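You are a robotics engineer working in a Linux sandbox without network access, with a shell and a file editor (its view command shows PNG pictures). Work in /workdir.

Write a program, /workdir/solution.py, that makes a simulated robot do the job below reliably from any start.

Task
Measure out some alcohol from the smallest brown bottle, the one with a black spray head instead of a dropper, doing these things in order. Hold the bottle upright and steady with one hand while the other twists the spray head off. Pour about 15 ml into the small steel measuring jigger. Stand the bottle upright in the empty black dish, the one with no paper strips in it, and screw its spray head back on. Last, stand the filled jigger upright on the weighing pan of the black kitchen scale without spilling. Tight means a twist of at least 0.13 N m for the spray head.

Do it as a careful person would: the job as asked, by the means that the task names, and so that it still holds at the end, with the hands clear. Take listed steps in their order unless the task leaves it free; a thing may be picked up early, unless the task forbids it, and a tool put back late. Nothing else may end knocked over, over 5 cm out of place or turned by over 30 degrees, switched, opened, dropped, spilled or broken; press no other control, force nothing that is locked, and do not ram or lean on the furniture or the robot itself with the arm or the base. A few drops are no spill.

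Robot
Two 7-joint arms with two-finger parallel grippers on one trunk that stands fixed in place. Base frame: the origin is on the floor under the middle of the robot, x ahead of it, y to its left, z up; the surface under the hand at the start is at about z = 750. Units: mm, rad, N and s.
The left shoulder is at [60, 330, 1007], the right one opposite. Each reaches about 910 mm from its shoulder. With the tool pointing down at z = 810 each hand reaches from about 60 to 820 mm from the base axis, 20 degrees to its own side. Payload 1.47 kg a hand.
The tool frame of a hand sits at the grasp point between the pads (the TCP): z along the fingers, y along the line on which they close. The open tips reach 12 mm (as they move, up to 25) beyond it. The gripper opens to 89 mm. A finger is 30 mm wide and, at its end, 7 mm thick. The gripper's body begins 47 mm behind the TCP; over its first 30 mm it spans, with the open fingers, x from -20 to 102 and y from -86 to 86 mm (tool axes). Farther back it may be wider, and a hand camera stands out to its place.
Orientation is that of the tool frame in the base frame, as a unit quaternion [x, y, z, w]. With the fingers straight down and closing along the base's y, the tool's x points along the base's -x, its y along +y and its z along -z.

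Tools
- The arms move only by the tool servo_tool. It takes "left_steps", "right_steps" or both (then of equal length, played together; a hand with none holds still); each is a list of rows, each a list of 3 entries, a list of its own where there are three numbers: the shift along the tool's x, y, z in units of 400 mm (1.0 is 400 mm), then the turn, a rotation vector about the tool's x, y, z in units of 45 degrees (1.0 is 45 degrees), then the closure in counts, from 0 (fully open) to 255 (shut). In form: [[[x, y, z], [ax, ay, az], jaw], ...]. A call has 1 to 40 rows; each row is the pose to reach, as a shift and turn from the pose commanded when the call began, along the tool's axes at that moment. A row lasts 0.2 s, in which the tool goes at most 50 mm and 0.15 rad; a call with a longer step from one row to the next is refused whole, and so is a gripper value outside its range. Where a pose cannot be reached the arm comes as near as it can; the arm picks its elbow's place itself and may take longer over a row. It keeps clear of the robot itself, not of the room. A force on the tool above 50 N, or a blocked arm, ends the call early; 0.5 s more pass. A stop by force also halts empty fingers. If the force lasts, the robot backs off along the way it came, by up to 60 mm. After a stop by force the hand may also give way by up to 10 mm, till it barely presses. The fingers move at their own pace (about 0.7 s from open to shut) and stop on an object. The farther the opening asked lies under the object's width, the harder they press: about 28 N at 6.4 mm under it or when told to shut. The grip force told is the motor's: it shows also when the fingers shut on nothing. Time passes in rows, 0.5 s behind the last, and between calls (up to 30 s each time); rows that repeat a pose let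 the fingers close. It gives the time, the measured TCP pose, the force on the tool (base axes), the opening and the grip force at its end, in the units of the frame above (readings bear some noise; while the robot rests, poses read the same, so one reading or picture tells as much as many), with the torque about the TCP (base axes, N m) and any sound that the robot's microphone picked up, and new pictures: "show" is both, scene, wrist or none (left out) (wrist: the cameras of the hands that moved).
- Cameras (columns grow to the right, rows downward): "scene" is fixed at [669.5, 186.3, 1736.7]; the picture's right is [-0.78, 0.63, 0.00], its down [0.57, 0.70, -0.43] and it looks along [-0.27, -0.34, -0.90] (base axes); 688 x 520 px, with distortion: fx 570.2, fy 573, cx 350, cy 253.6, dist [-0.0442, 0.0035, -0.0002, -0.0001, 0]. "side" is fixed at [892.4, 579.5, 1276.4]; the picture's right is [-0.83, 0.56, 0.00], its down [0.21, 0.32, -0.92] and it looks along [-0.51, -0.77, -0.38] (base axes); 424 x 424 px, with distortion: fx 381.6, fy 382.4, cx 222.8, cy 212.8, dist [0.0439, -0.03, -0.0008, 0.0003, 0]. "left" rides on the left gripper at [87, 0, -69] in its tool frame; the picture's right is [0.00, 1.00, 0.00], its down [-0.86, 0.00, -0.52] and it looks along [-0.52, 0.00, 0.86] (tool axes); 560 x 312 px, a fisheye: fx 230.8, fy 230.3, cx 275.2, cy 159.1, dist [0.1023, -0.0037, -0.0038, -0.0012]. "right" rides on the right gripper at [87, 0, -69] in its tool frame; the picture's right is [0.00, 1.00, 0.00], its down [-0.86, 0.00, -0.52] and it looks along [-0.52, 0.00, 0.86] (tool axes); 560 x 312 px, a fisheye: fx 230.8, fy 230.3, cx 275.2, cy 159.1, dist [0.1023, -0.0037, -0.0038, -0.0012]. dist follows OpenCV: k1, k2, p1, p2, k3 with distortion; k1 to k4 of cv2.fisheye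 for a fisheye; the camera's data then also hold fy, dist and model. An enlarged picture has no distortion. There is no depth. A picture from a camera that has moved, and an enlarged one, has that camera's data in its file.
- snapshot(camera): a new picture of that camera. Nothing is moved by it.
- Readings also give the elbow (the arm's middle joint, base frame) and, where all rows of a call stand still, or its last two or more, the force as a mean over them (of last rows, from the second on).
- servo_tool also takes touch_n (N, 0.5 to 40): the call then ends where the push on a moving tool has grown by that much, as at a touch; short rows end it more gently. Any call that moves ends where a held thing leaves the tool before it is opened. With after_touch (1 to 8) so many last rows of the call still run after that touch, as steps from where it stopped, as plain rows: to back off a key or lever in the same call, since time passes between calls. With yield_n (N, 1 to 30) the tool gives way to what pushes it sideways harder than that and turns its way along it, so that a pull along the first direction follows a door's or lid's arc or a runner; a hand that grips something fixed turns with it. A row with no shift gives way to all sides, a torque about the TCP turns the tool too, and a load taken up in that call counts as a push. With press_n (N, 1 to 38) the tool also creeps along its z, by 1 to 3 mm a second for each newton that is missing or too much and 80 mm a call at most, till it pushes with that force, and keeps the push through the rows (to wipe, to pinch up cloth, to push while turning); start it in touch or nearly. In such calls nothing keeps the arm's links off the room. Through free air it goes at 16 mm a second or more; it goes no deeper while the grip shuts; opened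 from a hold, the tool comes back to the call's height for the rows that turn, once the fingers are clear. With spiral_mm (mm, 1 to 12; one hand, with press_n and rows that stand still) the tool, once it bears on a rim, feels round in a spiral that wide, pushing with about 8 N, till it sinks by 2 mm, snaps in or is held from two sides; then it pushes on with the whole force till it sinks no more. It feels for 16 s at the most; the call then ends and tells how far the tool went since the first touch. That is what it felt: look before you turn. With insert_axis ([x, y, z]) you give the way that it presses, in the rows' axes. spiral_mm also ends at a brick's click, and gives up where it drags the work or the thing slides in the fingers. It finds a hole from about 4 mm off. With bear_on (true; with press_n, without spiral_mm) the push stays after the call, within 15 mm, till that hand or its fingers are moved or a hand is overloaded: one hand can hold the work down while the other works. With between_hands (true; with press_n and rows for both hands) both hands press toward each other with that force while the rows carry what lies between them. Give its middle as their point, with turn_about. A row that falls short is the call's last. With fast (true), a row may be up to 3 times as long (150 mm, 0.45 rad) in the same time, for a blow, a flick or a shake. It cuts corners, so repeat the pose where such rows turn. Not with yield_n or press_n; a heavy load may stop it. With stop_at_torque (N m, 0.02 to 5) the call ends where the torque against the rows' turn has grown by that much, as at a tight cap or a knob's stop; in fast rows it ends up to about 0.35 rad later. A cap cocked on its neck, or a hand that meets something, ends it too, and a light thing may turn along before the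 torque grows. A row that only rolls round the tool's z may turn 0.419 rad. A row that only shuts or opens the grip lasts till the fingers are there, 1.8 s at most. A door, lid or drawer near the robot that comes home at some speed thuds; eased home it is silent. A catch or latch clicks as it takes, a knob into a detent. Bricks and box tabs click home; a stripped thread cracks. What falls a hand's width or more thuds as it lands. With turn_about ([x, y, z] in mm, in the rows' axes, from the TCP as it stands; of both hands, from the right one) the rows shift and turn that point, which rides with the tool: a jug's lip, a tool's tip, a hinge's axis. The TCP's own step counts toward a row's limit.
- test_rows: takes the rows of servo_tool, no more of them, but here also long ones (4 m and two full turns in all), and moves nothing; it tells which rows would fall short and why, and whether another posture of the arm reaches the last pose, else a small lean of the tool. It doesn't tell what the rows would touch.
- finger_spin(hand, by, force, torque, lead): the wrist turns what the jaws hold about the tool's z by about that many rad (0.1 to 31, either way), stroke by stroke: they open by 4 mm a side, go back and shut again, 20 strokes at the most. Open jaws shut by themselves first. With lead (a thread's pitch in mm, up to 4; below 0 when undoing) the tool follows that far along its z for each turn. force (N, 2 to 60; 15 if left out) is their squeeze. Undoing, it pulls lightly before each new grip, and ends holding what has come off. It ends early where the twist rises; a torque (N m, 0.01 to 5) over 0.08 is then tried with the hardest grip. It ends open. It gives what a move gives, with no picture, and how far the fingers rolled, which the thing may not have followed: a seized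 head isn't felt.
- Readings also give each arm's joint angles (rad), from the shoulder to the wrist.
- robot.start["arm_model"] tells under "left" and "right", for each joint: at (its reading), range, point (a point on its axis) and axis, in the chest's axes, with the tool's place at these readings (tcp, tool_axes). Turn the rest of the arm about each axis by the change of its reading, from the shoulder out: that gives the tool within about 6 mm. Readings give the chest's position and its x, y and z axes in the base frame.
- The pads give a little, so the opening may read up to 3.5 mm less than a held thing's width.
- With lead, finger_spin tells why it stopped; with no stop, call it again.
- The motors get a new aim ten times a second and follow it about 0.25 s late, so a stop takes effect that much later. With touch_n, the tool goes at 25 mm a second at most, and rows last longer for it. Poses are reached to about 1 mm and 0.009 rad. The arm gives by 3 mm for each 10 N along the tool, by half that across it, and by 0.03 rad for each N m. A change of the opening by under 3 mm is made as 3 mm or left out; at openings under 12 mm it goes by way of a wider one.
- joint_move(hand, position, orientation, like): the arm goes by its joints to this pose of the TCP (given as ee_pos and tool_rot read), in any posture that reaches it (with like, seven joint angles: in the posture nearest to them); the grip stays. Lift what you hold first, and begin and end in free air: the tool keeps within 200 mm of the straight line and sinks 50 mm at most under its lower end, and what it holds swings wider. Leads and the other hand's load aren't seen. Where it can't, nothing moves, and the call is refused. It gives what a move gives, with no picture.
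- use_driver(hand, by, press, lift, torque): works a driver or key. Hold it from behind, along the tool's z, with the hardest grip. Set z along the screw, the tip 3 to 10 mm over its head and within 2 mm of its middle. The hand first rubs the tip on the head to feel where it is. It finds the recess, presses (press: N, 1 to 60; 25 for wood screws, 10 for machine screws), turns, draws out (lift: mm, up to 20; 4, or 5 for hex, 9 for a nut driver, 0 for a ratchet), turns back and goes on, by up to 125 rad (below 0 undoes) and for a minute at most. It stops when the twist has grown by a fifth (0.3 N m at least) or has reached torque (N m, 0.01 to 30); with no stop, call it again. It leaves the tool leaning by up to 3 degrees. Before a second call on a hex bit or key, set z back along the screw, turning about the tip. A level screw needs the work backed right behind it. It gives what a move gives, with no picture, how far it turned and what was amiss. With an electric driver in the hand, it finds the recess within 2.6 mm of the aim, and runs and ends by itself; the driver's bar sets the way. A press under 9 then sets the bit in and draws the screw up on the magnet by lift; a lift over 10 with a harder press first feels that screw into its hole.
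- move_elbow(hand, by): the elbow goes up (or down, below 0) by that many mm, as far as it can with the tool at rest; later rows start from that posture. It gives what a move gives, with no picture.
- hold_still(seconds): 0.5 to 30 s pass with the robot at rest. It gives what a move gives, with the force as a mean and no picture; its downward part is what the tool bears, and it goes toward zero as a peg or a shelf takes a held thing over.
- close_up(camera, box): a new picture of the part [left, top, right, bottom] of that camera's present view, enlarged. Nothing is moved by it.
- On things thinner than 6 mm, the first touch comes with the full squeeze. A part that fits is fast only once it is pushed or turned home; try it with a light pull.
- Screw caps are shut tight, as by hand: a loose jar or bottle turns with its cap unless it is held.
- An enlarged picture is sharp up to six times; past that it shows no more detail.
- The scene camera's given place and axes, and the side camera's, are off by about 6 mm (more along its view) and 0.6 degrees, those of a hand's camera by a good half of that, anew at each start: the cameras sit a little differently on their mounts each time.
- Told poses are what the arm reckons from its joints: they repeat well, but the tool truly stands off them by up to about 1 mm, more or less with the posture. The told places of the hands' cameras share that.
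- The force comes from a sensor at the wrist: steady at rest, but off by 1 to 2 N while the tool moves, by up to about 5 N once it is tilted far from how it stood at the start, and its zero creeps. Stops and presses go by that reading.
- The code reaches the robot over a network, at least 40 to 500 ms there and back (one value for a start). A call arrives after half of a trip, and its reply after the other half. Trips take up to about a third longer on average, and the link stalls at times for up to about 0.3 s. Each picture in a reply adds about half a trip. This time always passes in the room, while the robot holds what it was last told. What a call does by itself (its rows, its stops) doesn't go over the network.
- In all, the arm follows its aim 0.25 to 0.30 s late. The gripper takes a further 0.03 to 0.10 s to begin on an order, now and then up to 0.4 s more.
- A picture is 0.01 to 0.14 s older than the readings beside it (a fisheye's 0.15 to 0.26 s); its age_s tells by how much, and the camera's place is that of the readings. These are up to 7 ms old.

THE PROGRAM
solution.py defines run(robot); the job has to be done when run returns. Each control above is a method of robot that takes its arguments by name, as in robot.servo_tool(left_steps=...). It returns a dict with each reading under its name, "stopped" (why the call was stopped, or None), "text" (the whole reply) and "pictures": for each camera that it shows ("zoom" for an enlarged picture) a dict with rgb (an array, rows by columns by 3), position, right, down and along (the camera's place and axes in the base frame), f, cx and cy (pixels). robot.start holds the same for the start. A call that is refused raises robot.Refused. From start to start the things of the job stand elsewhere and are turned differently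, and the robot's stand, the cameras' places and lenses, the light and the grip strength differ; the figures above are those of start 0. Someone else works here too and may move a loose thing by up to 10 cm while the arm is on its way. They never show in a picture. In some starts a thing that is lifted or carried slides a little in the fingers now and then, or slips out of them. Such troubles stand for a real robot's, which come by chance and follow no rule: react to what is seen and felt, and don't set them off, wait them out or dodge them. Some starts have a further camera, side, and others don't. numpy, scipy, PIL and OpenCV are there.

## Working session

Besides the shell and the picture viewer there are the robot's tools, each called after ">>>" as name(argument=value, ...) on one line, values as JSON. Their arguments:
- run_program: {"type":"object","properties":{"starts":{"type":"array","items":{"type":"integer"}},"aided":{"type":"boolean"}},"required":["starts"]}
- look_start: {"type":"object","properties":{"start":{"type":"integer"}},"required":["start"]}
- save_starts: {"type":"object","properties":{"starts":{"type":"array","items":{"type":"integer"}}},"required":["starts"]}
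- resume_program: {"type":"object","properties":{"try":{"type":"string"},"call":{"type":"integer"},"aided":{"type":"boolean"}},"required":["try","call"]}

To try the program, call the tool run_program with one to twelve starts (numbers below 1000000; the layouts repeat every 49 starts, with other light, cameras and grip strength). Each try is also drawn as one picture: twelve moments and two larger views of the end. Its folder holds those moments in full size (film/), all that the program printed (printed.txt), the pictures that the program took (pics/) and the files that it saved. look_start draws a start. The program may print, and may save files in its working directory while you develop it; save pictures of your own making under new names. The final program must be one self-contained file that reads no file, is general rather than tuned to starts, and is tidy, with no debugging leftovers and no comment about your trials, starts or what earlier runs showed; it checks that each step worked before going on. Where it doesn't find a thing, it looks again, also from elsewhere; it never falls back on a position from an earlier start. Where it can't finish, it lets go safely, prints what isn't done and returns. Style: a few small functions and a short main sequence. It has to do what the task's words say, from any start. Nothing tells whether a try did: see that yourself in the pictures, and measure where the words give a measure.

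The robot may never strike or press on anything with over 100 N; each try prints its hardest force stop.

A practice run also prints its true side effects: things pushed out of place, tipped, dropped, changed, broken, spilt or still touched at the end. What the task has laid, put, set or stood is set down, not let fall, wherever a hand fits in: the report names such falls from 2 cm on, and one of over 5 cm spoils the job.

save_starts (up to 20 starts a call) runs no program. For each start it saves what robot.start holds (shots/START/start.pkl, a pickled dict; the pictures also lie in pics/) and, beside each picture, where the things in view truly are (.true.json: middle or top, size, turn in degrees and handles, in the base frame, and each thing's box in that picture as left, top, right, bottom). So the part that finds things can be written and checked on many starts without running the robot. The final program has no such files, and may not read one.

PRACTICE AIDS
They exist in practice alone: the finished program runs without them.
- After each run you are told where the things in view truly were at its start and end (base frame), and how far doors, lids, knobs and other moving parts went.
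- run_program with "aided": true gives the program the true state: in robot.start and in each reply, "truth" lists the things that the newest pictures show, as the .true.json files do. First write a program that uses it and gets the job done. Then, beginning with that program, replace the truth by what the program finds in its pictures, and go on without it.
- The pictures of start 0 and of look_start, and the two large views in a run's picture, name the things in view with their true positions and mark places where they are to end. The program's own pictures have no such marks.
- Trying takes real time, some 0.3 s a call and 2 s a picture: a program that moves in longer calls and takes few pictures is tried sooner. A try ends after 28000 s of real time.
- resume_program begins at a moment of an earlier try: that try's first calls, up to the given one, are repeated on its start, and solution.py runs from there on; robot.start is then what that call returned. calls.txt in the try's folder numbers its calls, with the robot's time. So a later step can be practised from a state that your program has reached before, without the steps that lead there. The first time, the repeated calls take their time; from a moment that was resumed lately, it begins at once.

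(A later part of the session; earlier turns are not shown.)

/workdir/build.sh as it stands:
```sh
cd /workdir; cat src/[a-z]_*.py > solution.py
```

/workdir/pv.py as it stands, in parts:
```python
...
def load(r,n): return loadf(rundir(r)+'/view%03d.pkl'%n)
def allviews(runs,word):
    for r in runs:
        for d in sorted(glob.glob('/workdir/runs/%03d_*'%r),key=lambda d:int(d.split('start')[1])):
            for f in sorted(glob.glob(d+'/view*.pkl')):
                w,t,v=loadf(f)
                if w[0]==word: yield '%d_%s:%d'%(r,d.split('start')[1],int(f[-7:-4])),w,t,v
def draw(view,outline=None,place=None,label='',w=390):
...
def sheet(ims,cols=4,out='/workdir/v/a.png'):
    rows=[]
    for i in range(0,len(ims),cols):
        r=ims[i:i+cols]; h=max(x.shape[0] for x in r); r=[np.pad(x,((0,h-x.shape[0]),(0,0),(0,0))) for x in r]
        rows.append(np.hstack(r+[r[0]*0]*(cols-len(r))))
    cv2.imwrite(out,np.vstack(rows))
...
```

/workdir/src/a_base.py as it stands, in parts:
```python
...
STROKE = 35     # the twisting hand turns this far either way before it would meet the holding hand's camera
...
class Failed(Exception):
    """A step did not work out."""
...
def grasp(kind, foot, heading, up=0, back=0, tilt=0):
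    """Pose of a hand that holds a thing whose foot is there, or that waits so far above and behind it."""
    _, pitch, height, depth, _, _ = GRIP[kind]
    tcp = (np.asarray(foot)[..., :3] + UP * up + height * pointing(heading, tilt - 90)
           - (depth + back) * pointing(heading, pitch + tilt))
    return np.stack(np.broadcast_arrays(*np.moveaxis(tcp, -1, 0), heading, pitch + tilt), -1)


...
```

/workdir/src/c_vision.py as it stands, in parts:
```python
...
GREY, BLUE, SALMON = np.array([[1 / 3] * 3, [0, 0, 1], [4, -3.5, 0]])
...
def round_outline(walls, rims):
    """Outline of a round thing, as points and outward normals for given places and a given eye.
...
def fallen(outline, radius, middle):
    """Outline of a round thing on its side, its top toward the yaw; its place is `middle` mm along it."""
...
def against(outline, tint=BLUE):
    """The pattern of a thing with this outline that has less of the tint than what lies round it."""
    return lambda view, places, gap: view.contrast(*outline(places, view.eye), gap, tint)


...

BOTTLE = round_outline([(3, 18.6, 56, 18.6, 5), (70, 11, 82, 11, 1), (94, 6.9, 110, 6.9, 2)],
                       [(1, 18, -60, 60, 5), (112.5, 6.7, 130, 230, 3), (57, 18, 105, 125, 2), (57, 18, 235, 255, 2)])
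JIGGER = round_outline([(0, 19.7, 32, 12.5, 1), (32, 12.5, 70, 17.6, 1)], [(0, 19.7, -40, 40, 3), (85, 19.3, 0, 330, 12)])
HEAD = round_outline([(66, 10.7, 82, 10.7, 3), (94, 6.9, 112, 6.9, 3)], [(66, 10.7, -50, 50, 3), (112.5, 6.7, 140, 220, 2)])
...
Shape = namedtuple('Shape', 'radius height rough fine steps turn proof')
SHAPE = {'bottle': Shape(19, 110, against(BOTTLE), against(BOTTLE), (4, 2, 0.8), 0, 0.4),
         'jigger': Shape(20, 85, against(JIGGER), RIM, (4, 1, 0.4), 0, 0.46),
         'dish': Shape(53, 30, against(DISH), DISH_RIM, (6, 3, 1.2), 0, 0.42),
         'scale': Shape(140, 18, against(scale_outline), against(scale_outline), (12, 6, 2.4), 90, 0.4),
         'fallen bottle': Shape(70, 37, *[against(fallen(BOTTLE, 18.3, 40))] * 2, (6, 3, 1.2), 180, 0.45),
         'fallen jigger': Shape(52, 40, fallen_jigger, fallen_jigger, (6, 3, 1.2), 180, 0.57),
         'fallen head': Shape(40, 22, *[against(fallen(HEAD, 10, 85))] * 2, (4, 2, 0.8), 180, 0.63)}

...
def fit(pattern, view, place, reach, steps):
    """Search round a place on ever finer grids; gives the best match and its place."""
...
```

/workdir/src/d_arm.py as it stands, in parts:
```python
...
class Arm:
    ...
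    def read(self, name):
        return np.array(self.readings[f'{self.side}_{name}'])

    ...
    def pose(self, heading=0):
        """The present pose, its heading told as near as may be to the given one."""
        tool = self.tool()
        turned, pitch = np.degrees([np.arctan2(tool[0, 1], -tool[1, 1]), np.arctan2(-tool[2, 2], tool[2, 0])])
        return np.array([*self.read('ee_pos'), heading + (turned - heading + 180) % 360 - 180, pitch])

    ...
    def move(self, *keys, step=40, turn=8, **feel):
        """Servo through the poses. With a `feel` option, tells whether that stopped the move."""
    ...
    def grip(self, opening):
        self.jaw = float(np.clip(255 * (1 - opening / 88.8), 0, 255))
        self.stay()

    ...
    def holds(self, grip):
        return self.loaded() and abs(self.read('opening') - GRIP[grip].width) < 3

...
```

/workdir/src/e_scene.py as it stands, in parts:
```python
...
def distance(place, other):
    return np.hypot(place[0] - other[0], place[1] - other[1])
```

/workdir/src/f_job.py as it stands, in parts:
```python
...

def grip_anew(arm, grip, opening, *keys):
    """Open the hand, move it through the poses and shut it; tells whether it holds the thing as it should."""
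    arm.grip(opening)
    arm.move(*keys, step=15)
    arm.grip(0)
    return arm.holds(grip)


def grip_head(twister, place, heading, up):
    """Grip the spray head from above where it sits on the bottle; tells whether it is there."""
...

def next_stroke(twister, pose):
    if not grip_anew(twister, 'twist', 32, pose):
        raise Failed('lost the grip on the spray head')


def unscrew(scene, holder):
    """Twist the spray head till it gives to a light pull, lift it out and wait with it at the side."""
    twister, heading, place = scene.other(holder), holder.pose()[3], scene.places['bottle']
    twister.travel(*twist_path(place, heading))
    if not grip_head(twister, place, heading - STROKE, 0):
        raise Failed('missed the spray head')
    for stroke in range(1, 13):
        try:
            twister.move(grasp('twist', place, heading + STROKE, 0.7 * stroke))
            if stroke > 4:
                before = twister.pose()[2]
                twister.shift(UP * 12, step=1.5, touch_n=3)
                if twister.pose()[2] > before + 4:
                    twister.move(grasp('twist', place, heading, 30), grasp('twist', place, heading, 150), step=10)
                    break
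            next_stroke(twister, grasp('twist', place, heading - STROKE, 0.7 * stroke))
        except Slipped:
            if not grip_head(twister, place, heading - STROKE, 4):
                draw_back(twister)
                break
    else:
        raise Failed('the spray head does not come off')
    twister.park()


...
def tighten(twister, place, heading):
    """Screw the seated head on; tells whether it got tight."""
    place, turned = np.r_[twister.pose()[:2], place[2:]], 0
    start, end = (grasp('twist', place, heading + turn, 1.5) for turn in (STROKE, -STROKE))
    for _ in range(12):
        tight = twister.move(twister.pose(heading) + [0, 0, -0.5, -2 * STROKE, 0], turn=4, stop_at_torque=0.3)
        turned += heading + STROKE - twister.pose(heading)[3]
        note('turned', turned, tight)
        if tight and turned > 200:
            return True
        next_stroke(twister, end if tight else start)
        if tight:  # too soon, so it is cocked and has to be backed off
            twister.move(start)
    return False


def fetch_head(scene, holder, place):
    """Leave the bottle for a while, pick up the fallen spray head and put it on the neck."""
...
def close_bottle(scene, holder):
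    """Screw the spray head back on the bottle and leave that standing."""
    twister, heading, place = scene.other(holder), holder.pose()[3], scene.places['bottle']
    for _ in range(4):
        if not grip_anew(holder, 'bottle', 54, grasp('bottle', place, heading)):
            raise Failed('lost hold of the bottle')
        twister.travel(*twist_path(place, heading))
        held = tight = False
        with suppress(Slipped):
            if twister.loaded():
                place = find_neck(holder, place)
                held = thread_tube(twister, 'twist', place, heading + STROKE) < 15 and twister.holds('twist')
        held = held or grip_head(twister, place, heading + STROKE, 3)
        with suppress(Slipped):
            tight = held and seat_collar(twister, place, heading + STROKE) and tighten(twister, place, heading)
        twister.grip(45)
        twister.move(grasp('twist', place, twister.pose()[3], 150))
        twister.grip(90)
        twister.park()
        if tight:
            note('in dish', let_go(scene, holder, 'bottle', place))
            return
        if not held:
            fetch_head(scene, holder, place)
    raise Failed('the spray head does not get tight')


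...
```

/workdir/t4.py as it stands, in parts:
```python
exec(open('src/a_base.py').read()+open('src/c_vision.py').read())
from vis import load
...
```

>>> resume_program(try="031_start1", call=170, aided=true)

```text
start 1: the program ran to its end; ended at 365 s after 30 calls; force stops 0; side effects: spray is still touched; picture: runs/041_start1/film.png
truly, at the start (base frame, mm): spray bottle middle [775.0, -144.0, 790.0], turned -50.0 degrees; jigger middle [773.0, 98.0, 793.0], turned -90.0 degrees; empty dish middle [465.0, -346.0, 765.0], turned -38.0 degrees; kitchen scale pan top [438.0, 130.0, 768.0], turned -90.0 degrees; kitchen scale tare button middle [334.0, 75.0, 769.0], slid to -0.0 (shut 0.0, open 2.0); kitchen scale middle [420.0, 130.0, 759.0], turned -90.0 degrees
truly, at the end (base frame, mm): spray bottle middle [467.0, -340.0, 795.0], turned -84.0 degrees; jigger middle [501.0, -80.0, 793.0], turned -129.0 degrees; empty dish middle [465.0, -346.0, 765.0], turned -38.0 degrees; kitchen scale pan top [438.0, 130.0, 768.0], turned -90.0 degrees; spray button middle [467.0, -340.0, 860.0], slid to -0.0 (shut 0.0, open 4.0); spray head middle [467.0, -340.0, 807.0], turned 68.0 degrees; metal sheet middle [679.0, -488.0, 751.0], turned -93.0 degrees; candle jar middle [739.0, -401.0, 798.0], turned -20.0 degrees; scent strip middle [783.0, -299.0, 783.0], turned -120.0 degrees; scent strip middle [812.0, -302.0, 779.0], turned -100.0 degrees; dish with the black cherry strip middle [818.0, -261.0, 765.0], turned -90.0 degrees; scent strip middle [825.0, -305.0, 780.0], turned -97.0 degrees; scent strip middle [839.0, -277.0, 755.0], turned -112.0 degrees; kitchen scale tare button middle [334.0, 75.0, 769.0], slid to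 -0.0 (shut 0.0, open 2.0)
truly, parts that move: kitchen scale tare button slides from 0 (shut) to 2 (open) mm: -0 at the start, -0 to -0 on the way, -0 at the end; spray button slides from 0 (shut) to 4 (open) mm: -0 at the start, -0 to -0 on the way, -0 at the end
[0, 0, 0] 0 150 {} [466.2, -341.0, 850.1] [1.0, -1.1, -0.2] 36.7  None
[4, 0, 0] 0 150 {} [469.3, -343.6, 850.2] [0.9, -0.8, -0.1] 36.7  None
[0, 0, 0] 0 255 {} [469.4, -343.4, 850.1] [1.7, -0.3, -0.1] 22.1  None
[0, 0, 0] 70 255 {'stop_at_torque': 0.3} [467.3, -343.0, 849.5] [-2.5, -1.4, 1.6] 22.1  None
[0, 0, 0] 0 255 {} [467.3, -343.0, 849.5] [-2.5, -1.5, 1.5] 22.1  None
[0, 0, 0] 0 150 {} [466.4, -343.3, 849.7] [1.2, -0.9, -0.3] 36.7  None
[0, 0, 0] 0 150 {} [466.4, -343.3, 849.7] [1.4, -0.9, -0.3] 36.7  None
[0, 0, 0] -70 150 {} [469.3, -343.3, 849.7] [1.2, -0.8, -0.1] 36.7  None
[0, 0, 0] 0 255 {} [469.5, -343.1, 849.8] [1.9, -0.2, -0.1] 22.1  None
[0, 0, 0] 70 255 {'stop_at_torque': 0.3} [467.9, -343.0, 849.4] [-3.5, -0.5, 1.6] 22.1  None
[0, 0, 0] 0 255 {} [468.0, -343.0, 849.4] [-3.5, -0.4, 1.6] 22.1  None
[0, 0, 0] 0 150 {} [467.2, -343.0, 849.3] [1.3, -0.8, -0.1] 36.7  None
[0, 0, 0] 0 150 {} [467.1, -343.0, 849.3] [1.2, -0.7, -0.1] 36.7  None
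[0, 0, 0] -70 150 {} [469.2, -343.8, 849.5] [1.1, -0.9, 0.0] 37.1  None
[-4, 0, 0] 0 150 {} [465.8, -340.7, 849.4] [0.9, -0.9, -0.2] 37.1  None
[0, 0, 0] 0 150 {} [466.0, -340.9, 849.5] [1.1, -0.9, -0.1] 37.1  None
[4, 0, 0] 0 150 {} [469.6, -343.9, 849.4] [1.2, -0.7, 0.1] 37.1  None
[0, 0, 0] 0 255 {} [469.6, -343.6, 849.4] [1.7, 0.2, -0.2] 22.1  None
[0, 0, 0] 70 255 {} [467.7, -343.1, 849.1] [-2.3, -1.2, -0.1] 22.1  None
[0, 0, 0] 0 255 {} [467.8, -343.1, 849.0] [-2.5, -1.4, 0.0] 22.1  None
[0, 0, 0] 0 150 {} [469.1, -343.3, 849.7] [1.1, -0.8, -0.1] 36.7  None
[0, 0, 0] 0 150 {} [469.0, -343.4, 849.7] [1.0, -0.7, -0.2] 36.7  None
[0, 0, 0] -70 150 {} [469.0, -343.7, 849.7] [1.0, -0.8, 0.0] 36.7  None
[0, 0, 0] 0 255 {} [469.1, -343.5, 849.8] [1.8, 0.2, -0.1] 21.8  None
[0, 0, 0] 70 255 {} [467.6, -343.2, 849.3] [-2.3, -0.4, 1.5] 21.8  None
[0, 0, 0] 0 255 {} [467.6, -343.2, 849.3] [-2.2, -0.5, 1.4] 21.8  None
[0, 0, 0] 0 150 {} [468.8, -343.8, 850.0] [1.3, -1.0, 0.0] 36.7  None
[0, 0, 0] 0 150 {} [468.9, -343.8, 850.0] [1.4, -1.0, 0.1] 36.7  None
[0, 0, 0] -70 150 {} [469.2, -342.9, 850.0] [1.3, -1.1, 0.0] 36.7  None
[-4, 0, 0] 0 150 {} [466.1, -340.4, 849.7] [1.3, -0.7, -0.2] 36.7  None
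```

```bash
cd /workdir; python pv.py 40_2 36 37 38 30
```

```text
(no output)
```

View /workdir/v/a.png

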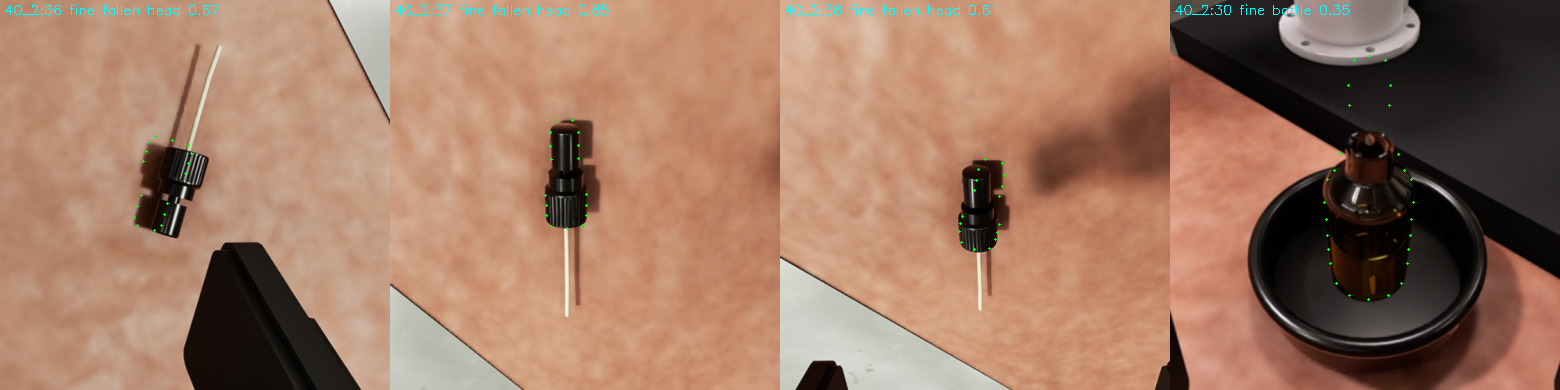

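```bash
cd /workdir && cat > t15.py <<'EOF'
from pv import *
for tint in (BLUE,SALMON):
    pat=against(fallen(HEAD,10,85),tint)
    for n in (32,33,34,36,37,38):
        w,t,v=load('40_2',n); s,p=fit(pat,v[0],w[3],[30,30,0,180],(2,0.8)); print(n,'%.2f'%s,p)
for n,w,t,v in allviews(range(29,41),'fine'):
    if w[1] in('bottle',) and w[1] in t: print(n,w[1],'%.2f'%w[2],w[3][:2]-t[w[1]][:2],t[w[1]], 'range %.0f'%np.linalg.norm(v[0].eye-w[3][:3]))
EOF
python t15.py
```

```text
32 0.35 [ 192.2 -457.9  750.  -101.2]
33 0.38 [ 184.2 -311.1  750.    82.8]
34 0.32 [ 187.  -135.5  750.   287.6]
36 0.50 [ 373.4 -540.3  750.  -308. ]
37 0.85 [ 380.6 -541.9  750.  -135.6]
38 0.61 [ 379.  -539.9  750.  -147.6]
32 0.31 [ 190.2 -486.3  750.   -81.2]
33 0.39 [ 190.2 -306.3  750.    82. ]
34 0.36 [ 190.2 -168.3  750.   274.4]
36 0.49 [ 381.8 -539.9  750.  -138.4]
37 0.50 [ 380.6 -542.7  750.  -134.4]
38 0.53 [ 382.2 -542.3  750.  -134.8]
30_0:2 bottle 0.01 [ -11.4 -108.4] [725, -194, 750, 0, -50] range 495
30_0:3 bottle 0.28 [-245.8  278.4] [725, -194, 750, 0, -50] range 453
30_0:4 bottle 0.35 [-277.4   53.6] [725, -194, 750, 0, -50] range 448
30_0:5 bottle 0.00 [-16.2 -13.2] [725, -194, 750, 0, -50] range 482
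30_0:13 bottle 0.57 [-1.  -1.2] [725, -194, 750, 0, -50] range 435
30_0:22 bottle 0.43 [ 7.  -0.8] [725, -194, 750, 0, -50] range 367
30_0:24 bottle 0.69 [1.  0.4] [725, -194, 750, 0, -50] range 242
30_0:26 bottle 0.63 [1. 1.] [589, -211, 750, 0, -24] range 240
30_0:28 bottle 0.42 [5.  1.8] [589, -211, 750, 0, -24] range 367
30_0:30 bottle 0.63 [1. 1.] [589, -211, 750, 0, -24] range 241
30_0:38 bottle 0.52 [-0.4  0.7] [419, -170, 755, 0, -48] range 238
30_1:2 bottle 0.41 [-275.  -200.8] [775, -144, 750, 0, -50] range 472
30_1:15 bottle 0.32 [-337.  -190.8] [775, -144, 750, 0, -50] range 363
30_1:16 bottle 0.34 [-279.  -185.6] [775, -144, 750, 0, -50] range 361
30_1:17 bottle 0.18 [-141.4 -117.6] [775, -144, 750, 0, -50] range 385
30_1:19 bottle 0.17 [-278.2   47.6] [775, -144, 750, 0, -50] range 453
30_1:20 bottle 0.41 [-275.8 -198.8] [775, -144, 750, 0, -50] range 472
30_1:22 bottle 0.36 [-339.8 -185.2] [775, -144, 750, 0, -50] range 362
30_1:23 bottle 0.35 [-278.6 -185.6] [775, -144, 750, 0, -50] range 361
30_1:24 bottle 0.19 [-145.4 -118. ] [775, -144, 750, 0, -50] range 383
30_1:26 bottle 0.16 [-277.8   50. ] [775, -144, 750, 0, -50] range 453
30_1:27 bottle 0.41 [-279.8 -205.6] [775, -144, 750, 0, -50] range 474
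30_1:29 bottle 0.36 [-336.6 -180. ] [775, -144, 750, 0, -50] range 362
30_1:30 bottle 0.34 [-276.6 -191.2] [775, -144, 750, 0, -50] range 361
30_1:32 bottle 0.40 [-279.8 -205.6] [775, -144, 750, 0, -50] range 474
30_1:34 bottle 0.36 [-336.6 -180. ] [775, -144, 750, 0, -50] range 362
30_1:35 bottle 0.36 [-276.6 -190.4] [775, -144, 750, 0, -50] range 361
30_1:37 bottle 0.40 [-279.  -204.8] [775, -144, 750, 0, -50] range 474
30_1:39 bottle 0.35 [-336.6 -180. ] [775, -144, 750, 0, -50] range 362
30_1:40 bottle 0.35 [-275.8 -194. ] [775, -144, 750, 0, -50] range 362
30_1:42 bottle 0.17 [-278.2   47.6] [775, -144, 750, 0, -50] range 453
30_1:43 bottle 0.38 [-275. -198.] [775, -144, 750, 0, -50] range 471
30_1:45 bottle 0.33 [-336.2 -190.8] [775, -144, 750, 0, -50] range 364
30_1:46 bottle 0.36 [-279.  -185.6] [775, -144, 750, 0, -50] range 362
30_1:47 bottle 0.16 [-135.  -115.2] [775, -144, 750, 0, -50] range 387
30_1:49 bottle 0.18 [-286.6   58.8] [775, -144, 750, 0, -50] range 456
30_1:50 bottle 0.37 [-275.  -198.4] [775, -144, 750, 0, -50] range 472
30_1:52 bottle 0.31 [-337.  -189.6] [775, -144, 750, 0, -50] range 363
30_1:53 bottle 0.33 [-279. -186.] [775, -144, 750, 0, -50] range 362
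30_1:54 bottle 0.20 [-144.6 -117.6] [775, -144, 750, 0, -50] range 383
30_1:56 bottle 0.19 [-286.6   59.2] [775, -144, 750, 0, -50] range 456
30_1:57 bottle 0.40 [-275.8 -198.4] [775, -144, 750, 0, -50] range 472
30_1:59 bottle 0.37 [-339.8 -184. ] [775, -144, 750, 0, -50] range 362
30_1:60 bottle 0.35 [-279.4 -185.2] [775, -144, 750, 0, -50] range 362
30_1:61 bottle 0.19 [-154.6 -112.4] [775, -144, 750, 0, -50] range 379
30_1:63 bottle 0.19 [-286.6   59.2] [775, -144, 750, 0, -50] range 455
30_1:64 bottle 0.41 [-279.8 -205.2] [775, -144, 750, 0, -50] range 474
31_1:5 bottle 0.62 [0.6 0.8] [775, -144, 750, 0, -50] range 467
31_1:10 bottle 0.47 [ 2.6 -5.2] [775, -144, 750, 0, -50] range 367
31_1:11 bottle 0.43 [  7.4 -12. ] [775, -144, 750, 0, -50] range 250
31_1:12 bottle 0.60 [ 1.2 -5. ] [616, -7, 750, 0, -66] range 236
31_1:13 bottle 0.45 [ 3.6 -5.8] [616, -7, 750, 0, -66] range 366
31_1:14 bottle 0.62 [ 2.4 -6.2] [616, -7, 750, 0, -66] range 242
31_1:19 bottle 0.69 [ 0.1 -0.5] [466, -341, 755, 0, -84] range 241
31_2:5 bottle 0.59 [5.8 0.8] [725, -144, 750, 0, -50] range 443
31_2:10 bottle 0.44 [4.6 0.8] [725, -144, 750, 0, -50] range 367
31_2:11 bottle 0.56 [5.8 0.8] [725, -144, 750, 0, -50] range 244
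31_2:12 bottle 0.57 [ 4.  -4.8] [436, -166, 750, 0, -102] range 244
31_2:13 bottle 0.40 [ 0.  -4.8] [436, -166, 750, 0, -102] range 365
31_2:14 bottle 0.64 [-0.8 -1.6] [436, -166, 750, 0, -102] range 237
31_3:6 bottle 0.61 [3. 2.] [775, -94, 750, 0, -50] range 473
31_3:11 bottle 0.46 [ 0.6 -2.8] [775, -94, 750, 0, -50] range 375
31_3:12 bottle 0.39 [-3.8  4. ] [775, -94, 750, 0, -50] range 248
31_3:13 bottle 0.65 [ 0.8 -1.8] [632, -77, 750, 0, -63] range 256
31_3:14 bottle 0.42 [ 0.8 -3. ] [632, -77, 750, 0, -63] range 375
31_3:15 bottle 0.64 [ 0.8 -1.8] [632, -77, 750, 0, -63] range 250
31_3:20 bottle 0.63 [-0.7  1.6] [392, -201, 755, 0, -87] range 249
31_4:5 bottle 0.60 [ 0.6 -1.2] [725, -94, 750, 0, -50] range 452
31_5:4 bottle 0.02 [ -21.8 -130. ] [725, -194, 750, 0, -50] range 498
31_5:7 bottle 0.55 [ 0.2 -2. ] [725, -194, 750, 0, -50] range 437
31_5:12 bottle 0.41 [9. 0.] [725, -194, 750, 0, -50] range 370
31_5:13 bottle 0.49 [10.2  3.6] [725, -194, 750, 0, -50] range 249
31_5:14 bottle 0.51 [2.8 2. ] [468, -210, 750, 0, 7] range 239
31_5:15 bottle 0.40 [ 3.6 -0.8] [468, -210, 750, 0, 7] range 368
31_5:16 bottle 0.60 [ 2.8 -0.8] [468, -210, 750, 0, 7] range 243
31_5:21 bottle 0.57 [-1.2  0.1] [311, -117, 755, 0, -13] range 241
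31_6:5 bottle 0.60 [ 2.6 -1.2] [775, -144, 750, 0, -50] range 468
32_4:37 bottle 0.53 [1.8 2.8] [725, -94, 750, 0, -50] range 366
32_4:38 bottle 0.63 [1.  2.8] [725, -94, 750, 0, -50] range 240
32_4:39 bottle 0.74 [1.8 2. ] [539, -72, 750, 0, -74] range 242
33_7:7 bottle 0.23 [ -51.  -267.6] [725, -94, 750, 0, -50] range 496
33_7:8 bottle 0.28 [ -37.8 -284. ] [725, -94, 750, 0, -50] range 506
33_7:15 bottle 0.78 [2.2 3.2] [725, -94, 750, 0, -50] range 445
33_7:20 bottle 0.50 [-0.6  0.4] [725, -94, 750, 0, -50] range 361
33_7:21 bottle 0.62 [-0.6  1.2] [725, -94, 750, 0, -50] range 238
33_9:7 bottle 0.25 [ -60.2 -251.2] [725, -144, 750, 0, -50] range 510
33_9:8 bottle 0.12 [-41. 294.] [725, -144, 750, 0, -50] range 473
33_9:9 bottle 0.25 [ -47.4 -273.2] [725, -144, 750, 0, -50] range 522
33_9:14 bottle 0.65 [1. 2.] [725, -144, 750, 0, -50] range 445
33_9:19 bottle 0.43 [5.4 2. ] [725, -144, 750, 0, -50] range 371
33_9:20 bottle 0.75 [2.6 2. ] [725, -144, 750, 0, -50] range 245
33_11:7 bottle 0.23 [ -57.  -263.6] [725, -94, 750, 0, -50] range 496
33_11:14 bottle 0.67 [-1.  -1.2] [725, -94, 750, 0, -50] range 446
33_11:19 bottle 0.57 [-1.8  1.6] [725, -94, 750, 0, -50] range 373
33_11:20 bottle 0.49 [-1.8  3.2] [725, -94, 750, 0, -50] range 248
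33_13:7 bottle 0.23 [ -64.2 -255.2] [725, -144, 750, 0, -50] range 506
33_13:8 bottle 0.27 [ -51.4 -276.4] [725, -144, 750, 0, -50] range 518
33_13:9 bottle 0.01 [-15.8  38. ] [725, -144, 750, 0, -50] range 488
33_13:15 bottle 0.64 [-1.8 -1.2] [725, -144, 750, 0, -50] range 437
33_13:20 bottle 0.43 [ 1.  -0.4] [725, -144, 750, 0, -50] range 364
33_13:21 bottle 0.80 [-2.2 -0.4] [725, -144, 750, 0, -50] range 235
34_4:9 bottle 0.48 [1.4 1.6] [725, -94, 750, 0, -50] range 367
34_4:10 bottle 0.80 [-0.6  0.8] [725, -94, 750, 0, -50] range 242
34_4:11 bottle 0.73 [-1.  1.] [521, -111, 750, 0, -51] range 242
35_6:17 bottle 0.63 [1.8 0.8] [775, -144, 750, 0, -50] range 363
35_6:18 bottle 0.52 [1.  2.8] [775, -144, 750, 0, -50] range 233
35_6:19 bottle 0.81 [2. 1.] [660, -83, 750, 0, -55] range 239
38_2:3 bottle 0.53 [-1.4  1. ] [433, -165, 750, 0, -98] range 238
38_2:4 bottle 0.59 [-0.6  1.8] [433, -165, 750, 0, -98] range 365
38_2:5 bottle 0.53 [-0.6 -0.2] [433, -165, 750, 0, -98] range 240
38_2:30 bottle 0.27 [-8.6 -5.4] [271, -129, 755, 0, -150] range 242
40_2:3 bottle 0.56 [-0.8  0.6] [434, -165, 750, 0, -98] range 238
40_2:4 bottle 0.58 [0.4 2.6] [434, -165, 750, 0, -98] range 365
40_2:5 bottle 0.51 [-0.4  0.2] [434, -165, 750, 0, -98] range 240
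40_2:30 bottle 0.35 [-0.6 -0.2] [259, -138, 755, 0, -155] range 240
```

```bash
cd /workdir && python - <<'EOF'
from pv import *
ims=[]
for r,n in (('31_1',11),('31_5',13),('31_1',14),('31_3',12),('31_2',11),('31_2',13),('31_5',12),('33_13',21)):
    w,t,v=load(r,n)
    v[0].picture=dict(v[0].picture)
    im=draw(v[0],SHAPE['bottle'].fine,w[3],f'{r}:{n} {w[2]:.2f}',w=560)
    ims.append(im[60:500,110:450])
sheet(ims,4)
EOF
```

```text
(no output)
```

View /workdir/v/a.png

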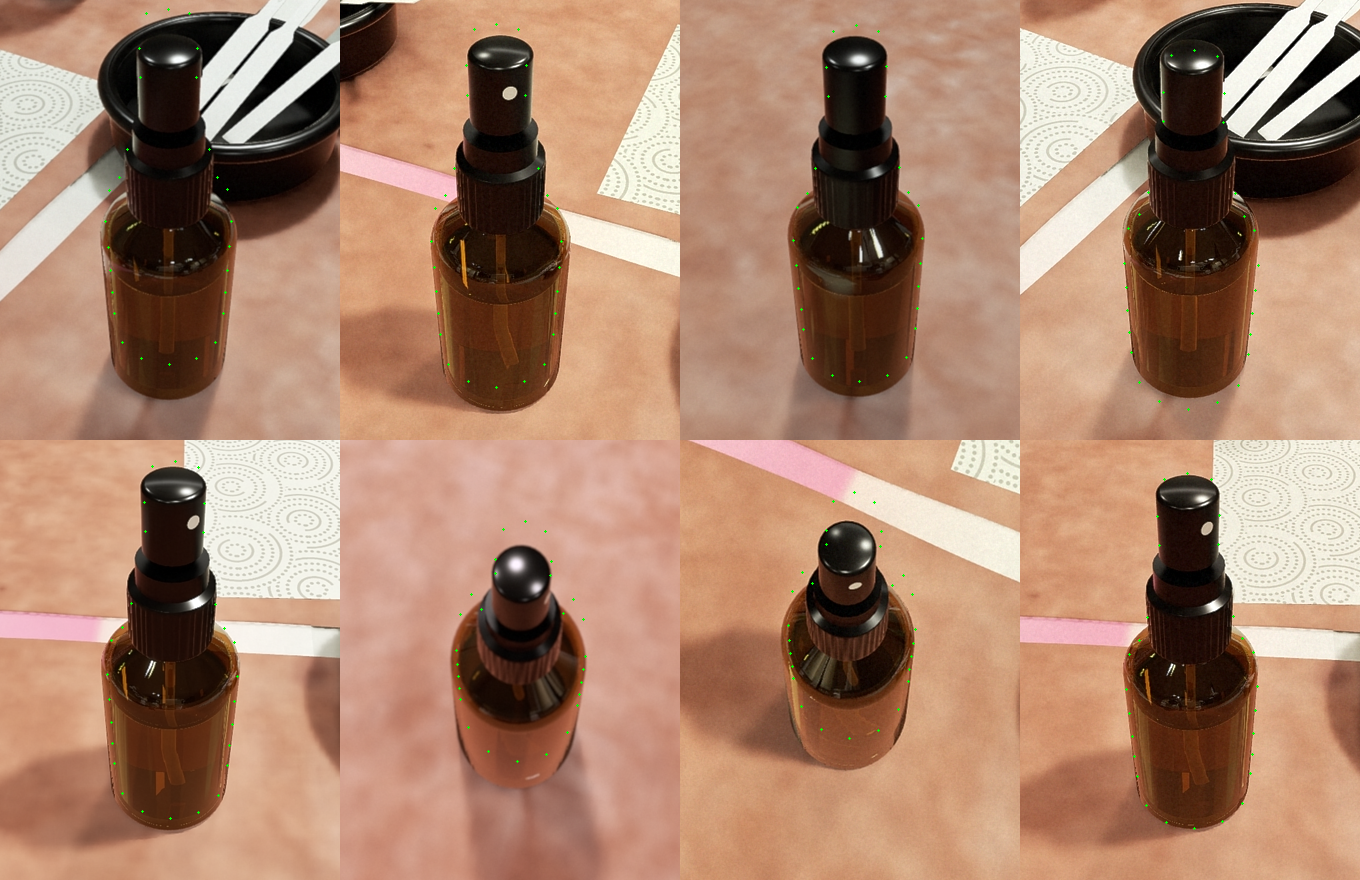

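```bash
cd /workdir && cat > t16.py <<'EOF'
from pv import *
allb=[(n,w,t,v[0]) for n,w,t,v in allviews(range(29,60),'fine') if w[1]=='bottle' and 'bottle' in t and n not in('38_2:30','40_2:30')]
true=[d for d in allb if distance(d[1][3],d[2]['bottle'])<25 and d[1][2]>0.2]
false=[d for d in allb if distance(d[1][3],d[2]['bottle'])>45 and d[1][2]>0.22][::3]
print(len(true),len(false))
def ev(name,pat,steps=(2,0.8)):
    out=[]
    for n,w,t,v in true:
        s,p=fit(pat,v,w[3],[24,24,0,0],steps); e=p[:2]-t['bottle'][:2]; d=p[:2]-v.eye[:2]; d/=np.linalg.norm(d)
        out.append((s,e@d,e@[-d[1],d[0]],np.linalg.norm(v.eye-p[:3])))
    o=np.array(out); near=o[:,3]<300
    fs=[fit(pat,v,w[3],[24,24,0,0],steps)[0] for n,w,t,v in false]
    print('%-22s'%name,*[f'{k}: s {o[m,0].min():.2f}/{np.median(o[m,0]):.2f} along {o[m,1].mean():.1f}+-{o[m,1].std():.1f} max {abs(o[m,1]).max():.1f} side {o[m,2].std():.1f} |' for k,m in(('near',near),('far',~near))],'false %.2f'%max(fs),flush=True)
def both(*ps): return lambda v,p,g: np.hstack([q(v,p,g) for q in ps])
head=lambda top=112.5:round_outline([(68,10.9,82,10.9,2),(94,6.9,110,6.9,2)],[(top,6.7,110,250,5)])
body=lambda r=18.6,rf=18,nf=7,nw=3:round_outline([(3,r,56,r,nw)],[(1,rf,-60,60,nf)])
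if __name__=='__main__':
    ev('old',against(BOTTLE))
    ev('A blue',both(against(head()),against(body())))
    ev('A r17.6',both(against(head()),against(body(17.6,17.5))))
    ev('A salmon head',both(against(head(),SALMON),against(body(17.6,17.5))))
    ev('A top111',both(against(head(111)),against(body(17.6,17.5))))
    ev('A salmon top111',both(against(head(111),SALMON),against(body(17.6,17.5))))
    ev('steps 3,1.2',both(against(head()),against(body(17.6,17.5))),(3,1.2))
EOF
time python t16.py
```

```text
63 12
old                    near: s 0.49/0.70 along -0.7+-1.4 max 3.7 side 1.1 | far: s 0.39/0.59 along -0.1+-1.9 max 5.1 side 1.4 | false 0.30
A blue                 near: s 0.41/0.80 along 0.1+-3.1 max 15.0 side 1.1 | far: s 0.31/0.45 along 0.5+-2.8 max 10.2 side 1.3 | false 0.26
A r17.6                near: s 0.36/0.74 along -0.4+-2.6 max 11.0 side 1.1 | far: s 0.27/0.41 along -0.2+-2.8 max 6.7 side 1.3 | false 0.30
A salmon head          near: s 0.27/0.51 along -0.4+-3.2 max 15.3 side 1.5 | far: s 0.23/0.45 along 0.7+-4.0 max 13.7 side 1.5 | false 0.29
A top111               near: s 0.37/0.60 along 0.1+-4.3 max 13.9 side 1.1 | far: s 0.29/0.43 along 0.6+-2.6 max 7.3 side 1.3 | false 0.28
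A salmon top111        near: s 0.25/0.44 along 1.3+-4.8 max 15.5 side 1.3 | far: s 0.23/0.45 along 1.3+-4.1 max 13.9 side 1.5 | false 0.29
steps 3,1.2            near: s 0.42/0.82 along -0.0+-3.1 max 10.8 side 1.2 | far: s 0.36/0.48 along 0.5+-3.2 max 7.6 side 1.4 | false 0.33
real	0m18.019s
user	0m17.469s
sys	0m0.744s
```

```bash
cd /workdir && cat > t15.py <<'EOF'
from pv import *
others=[(n,w,v[0]) for n,w,t,v in allviews(range(31,41),'fine') if 'head' not in w[1]][::4]
for hd in (HEAD, round_outline([(66, 11, 82, 11, 3), (94, 7, 110, 7, 3)], [(66, 11, -50, 50, 3), (111, 6.7, 140, 220, 2)])):
  for tint in (SALMON,(SALMON+BLUE)/2,SALMON*.7+BLUE*.3):
    pat=against(fallen(hd,10.5,85),tint); out=[]
    for n in (32,33,34,36,37,38):
        w,t,v=load('40_2',n); s,p=fit(pat,v[0],w[3],[30,30,0,180],(2,0.8)); out+=['%.2f'%s]+([p[[0,1,3]]] if n>35 else [])
    fs=sorted(fit(pat,v,np.r_[w[3][:2],750,0],[30,30,0,180],(3,0.8))[0] for n,w,v in others[:25])
    print(*out,'false',np.array(fs[-3:]),flush=True)
EOF
time python t15.py
```

```text
0.32 0.37 0.37 0.49 [ 381.8 -539.9 -138.4] 0.49 [ 380.6 -542.7 -134.4] 0.52 [ 381.8 -542.7 -134.8] false [0.44 0.46 0.46]
0.31 0.33 0.41 0.54 [ 382.6 -539.9 -136.4] 0.66 [ 380.6 -541.9 -135.2] 0.69 [ 381.8 -541.9 -135.6] false [0.42 0.45 0.52]
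0.27 0.31 0.41 0.49 [ 381.8 -539.9 -138.4] 0.57 [ 380.6 -542.7 -134.4] 0.61 [ 381.8 -541.9 -134.8] false [0.42 0.42 0.47]
0.34 0.37 0.39 0.51 [ 381.  -539.9 -136.8] 0.44 [ 383.  -539.5 -132. ] 0.45 [ 381.8 -542.7 -135.6] false [0.43 0.44 0.46]
0.28 0.33 0.31 0.54 [ 382.6 -539.9 -135.6] 0.63 [ 379.8 -542.7 -135.2] 0.60 [ 381.  -542.7 -135.6] false [0.4  0.42 0.47]
0.27 0.32 0.40 0.48 [ 381.8 -539.1 -136.4] 0.51 [ 379.8 -543.5 -134.4] 0.52 [ 381.  -542.7 -134.8] false [0.4  0.41 0.43]
real	1m57.476s
user	1m56.457s
sys	0m1.188s
```

```bash
cd /workdir && python - <<'EOF'
def sub(path, old, new):
    s = open(path).read()
    assert s.count(old) == 1, (path, old[:50], s.count(old))
    open(path, 'w').write(s.replace(old, new))
sub('src/c_vision.py','''

BOTTLE = round_outline(''','''

def fallen_head(view, places, gap):
    """Black where its shadow is only dark, and with the white dip tube behind it."""
    tube = fallen(round_outline([(36, 2, 62, 2, 3)], []), 10, 85)
    return np.hstack([against(fallen(HEAD, 10.5, 85), (SALMON + BLUE) / 2)(view, places, gap), against(tube, -BLUE)(view, places, 2)])


BOTTLE = round_outline(''')
sub('src/c_vision.py',"Shape(40, 22, *[against(fallen(HEAD, 10, 85))] * 2, (4, 2, 0.8), 180, 0.63)","Shape(40, 22, against(fallen(HEAD, 10.5, 85)), fallen_head, (4, 2, 0.8), 180, 0.48)")
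sub('src/f_job.py','''def next_stroke(twister, pose):
    if not grip_anew(twister, 'twist', 32, pose):
        raise Failed('lost the grip on the spray head')
''','''def roll(twister, place, heading, up, **feel):
    """Turn the hand about its own axis, wherever that has settled, to this heading and height."""
    return twister.move(grasp('twist', [*twister.pose()[:2], place[2]], heading, up), **feel)


def next_stroke(twister, place, heading, up):
    twister.grip(32)
    roll(twister, place, heading, up)
    twister.grip(0)
    if not twister.holds('twist'):
        raise Failed('lost the grip on the spray head')
''')
sub('src/f_job.py',"next_stroke(twister, grasp('twist', place, heading - STROKE, 0.7 * stroke))","next_stroke(twister, place, heading - STROKE, 0.7 * stroke)")
sub('src/f_job.py',"twister.move(grasp('twist', place, heading + STROKE, 0.7 * stroke))","roll(twister, place, heading + STROKE, 0.7 * stroke)")
sub('src/f_job.py','''    place, turned = np.r_[twister.pose()[:2], place[2:]], 0
    start, end = (grasp('twist', place, heading + turn, 1.5) for turn in (STROKE, -STROKE))
    for _ in range(12):
        tight = twister.move(twister.pose(heading) + [0, 0, -0.5, -2 * STROKE, 0], turn=4, stop_at_torque=0.3)
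''','''    turned = 0
    for _ in range(12):
        up = twister.pose()[2] - grasp('twist', place, heading)[2]
        tight = roll(twister, place, heading - STROKE, up - 0.5, turn=4, stop_at_torque=0.3)
''')
sub('src/f_job.py','''        next_stroke(twister, end if tight else start)
        if tight:  # too soon, so it is cocked and has to be backed off
            twister.move(start)
''','''        if tight:  # too soon, so it is cocked and has to be backed off
            next_stroke(twister, place, heading - STROKE, 1.5)
            roll(twister, place, heading + STROKE, 1.5)
        else:
            next_stroke(twister, place, heading + STROKE, 1.5)
''')
sub('src/f_job.py','''def grip_anew(arm, grip, opening, *keys):
    """Open the hand, move it through the poses and shut it; tells whether it holds the thing as it should."""
    arm.grip(opening)
    arm.move(*keys, step=15)
    arm.grip(0)
    return arm.holds(grip)


''','')
sub('src/f_job.py','''        if not grip_anew(holder, 'bottle', 54, grasp('bottle', place, heading)):
            raise''','''        holder.grip(54)  # lets the bottle settle upright
        holder.move(grasp('bottle', place, heading), step=15)
        holder.grip(0)
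        if not holder.holds('bottle'):
            raise''')
EOF
cat > t15.py <<'EOF'
from pv import *
others=[(n,w,v[0]) for n,w,t,v in allviews(range(31,41),'fine') if 'head' not in w[1]][::4]
pat=fallen_head; out=[]
for n in (32,33,34,36,37,38):
    w,t,v=load('40_2',n); s,p=fit(pat,v[0],w[3],[30,30,0,180],(2,0.8)); out+=['%.2f'%s]+([p[[0,1,3]]] if n>35 else [])
fs=sorted(fit(pat,v,np.r_[w[3][:2],750,0],[30,30,0,180],(3,0.8))[0] for n,w,v in others[:25])
print(*out,'false',np.array(fs[-3:]),flush=True)
EOF
python t15.py; sh build.sh
```

```text
0.27 0.25 0.29 0.56 [ 382.6 -539.9 -136. ] 0.68 [ 379.8 -542.7 -136. ] 0.65 [ 381.4 -542.3 -135.6] false [0.37 0.38 0.4 ]
```

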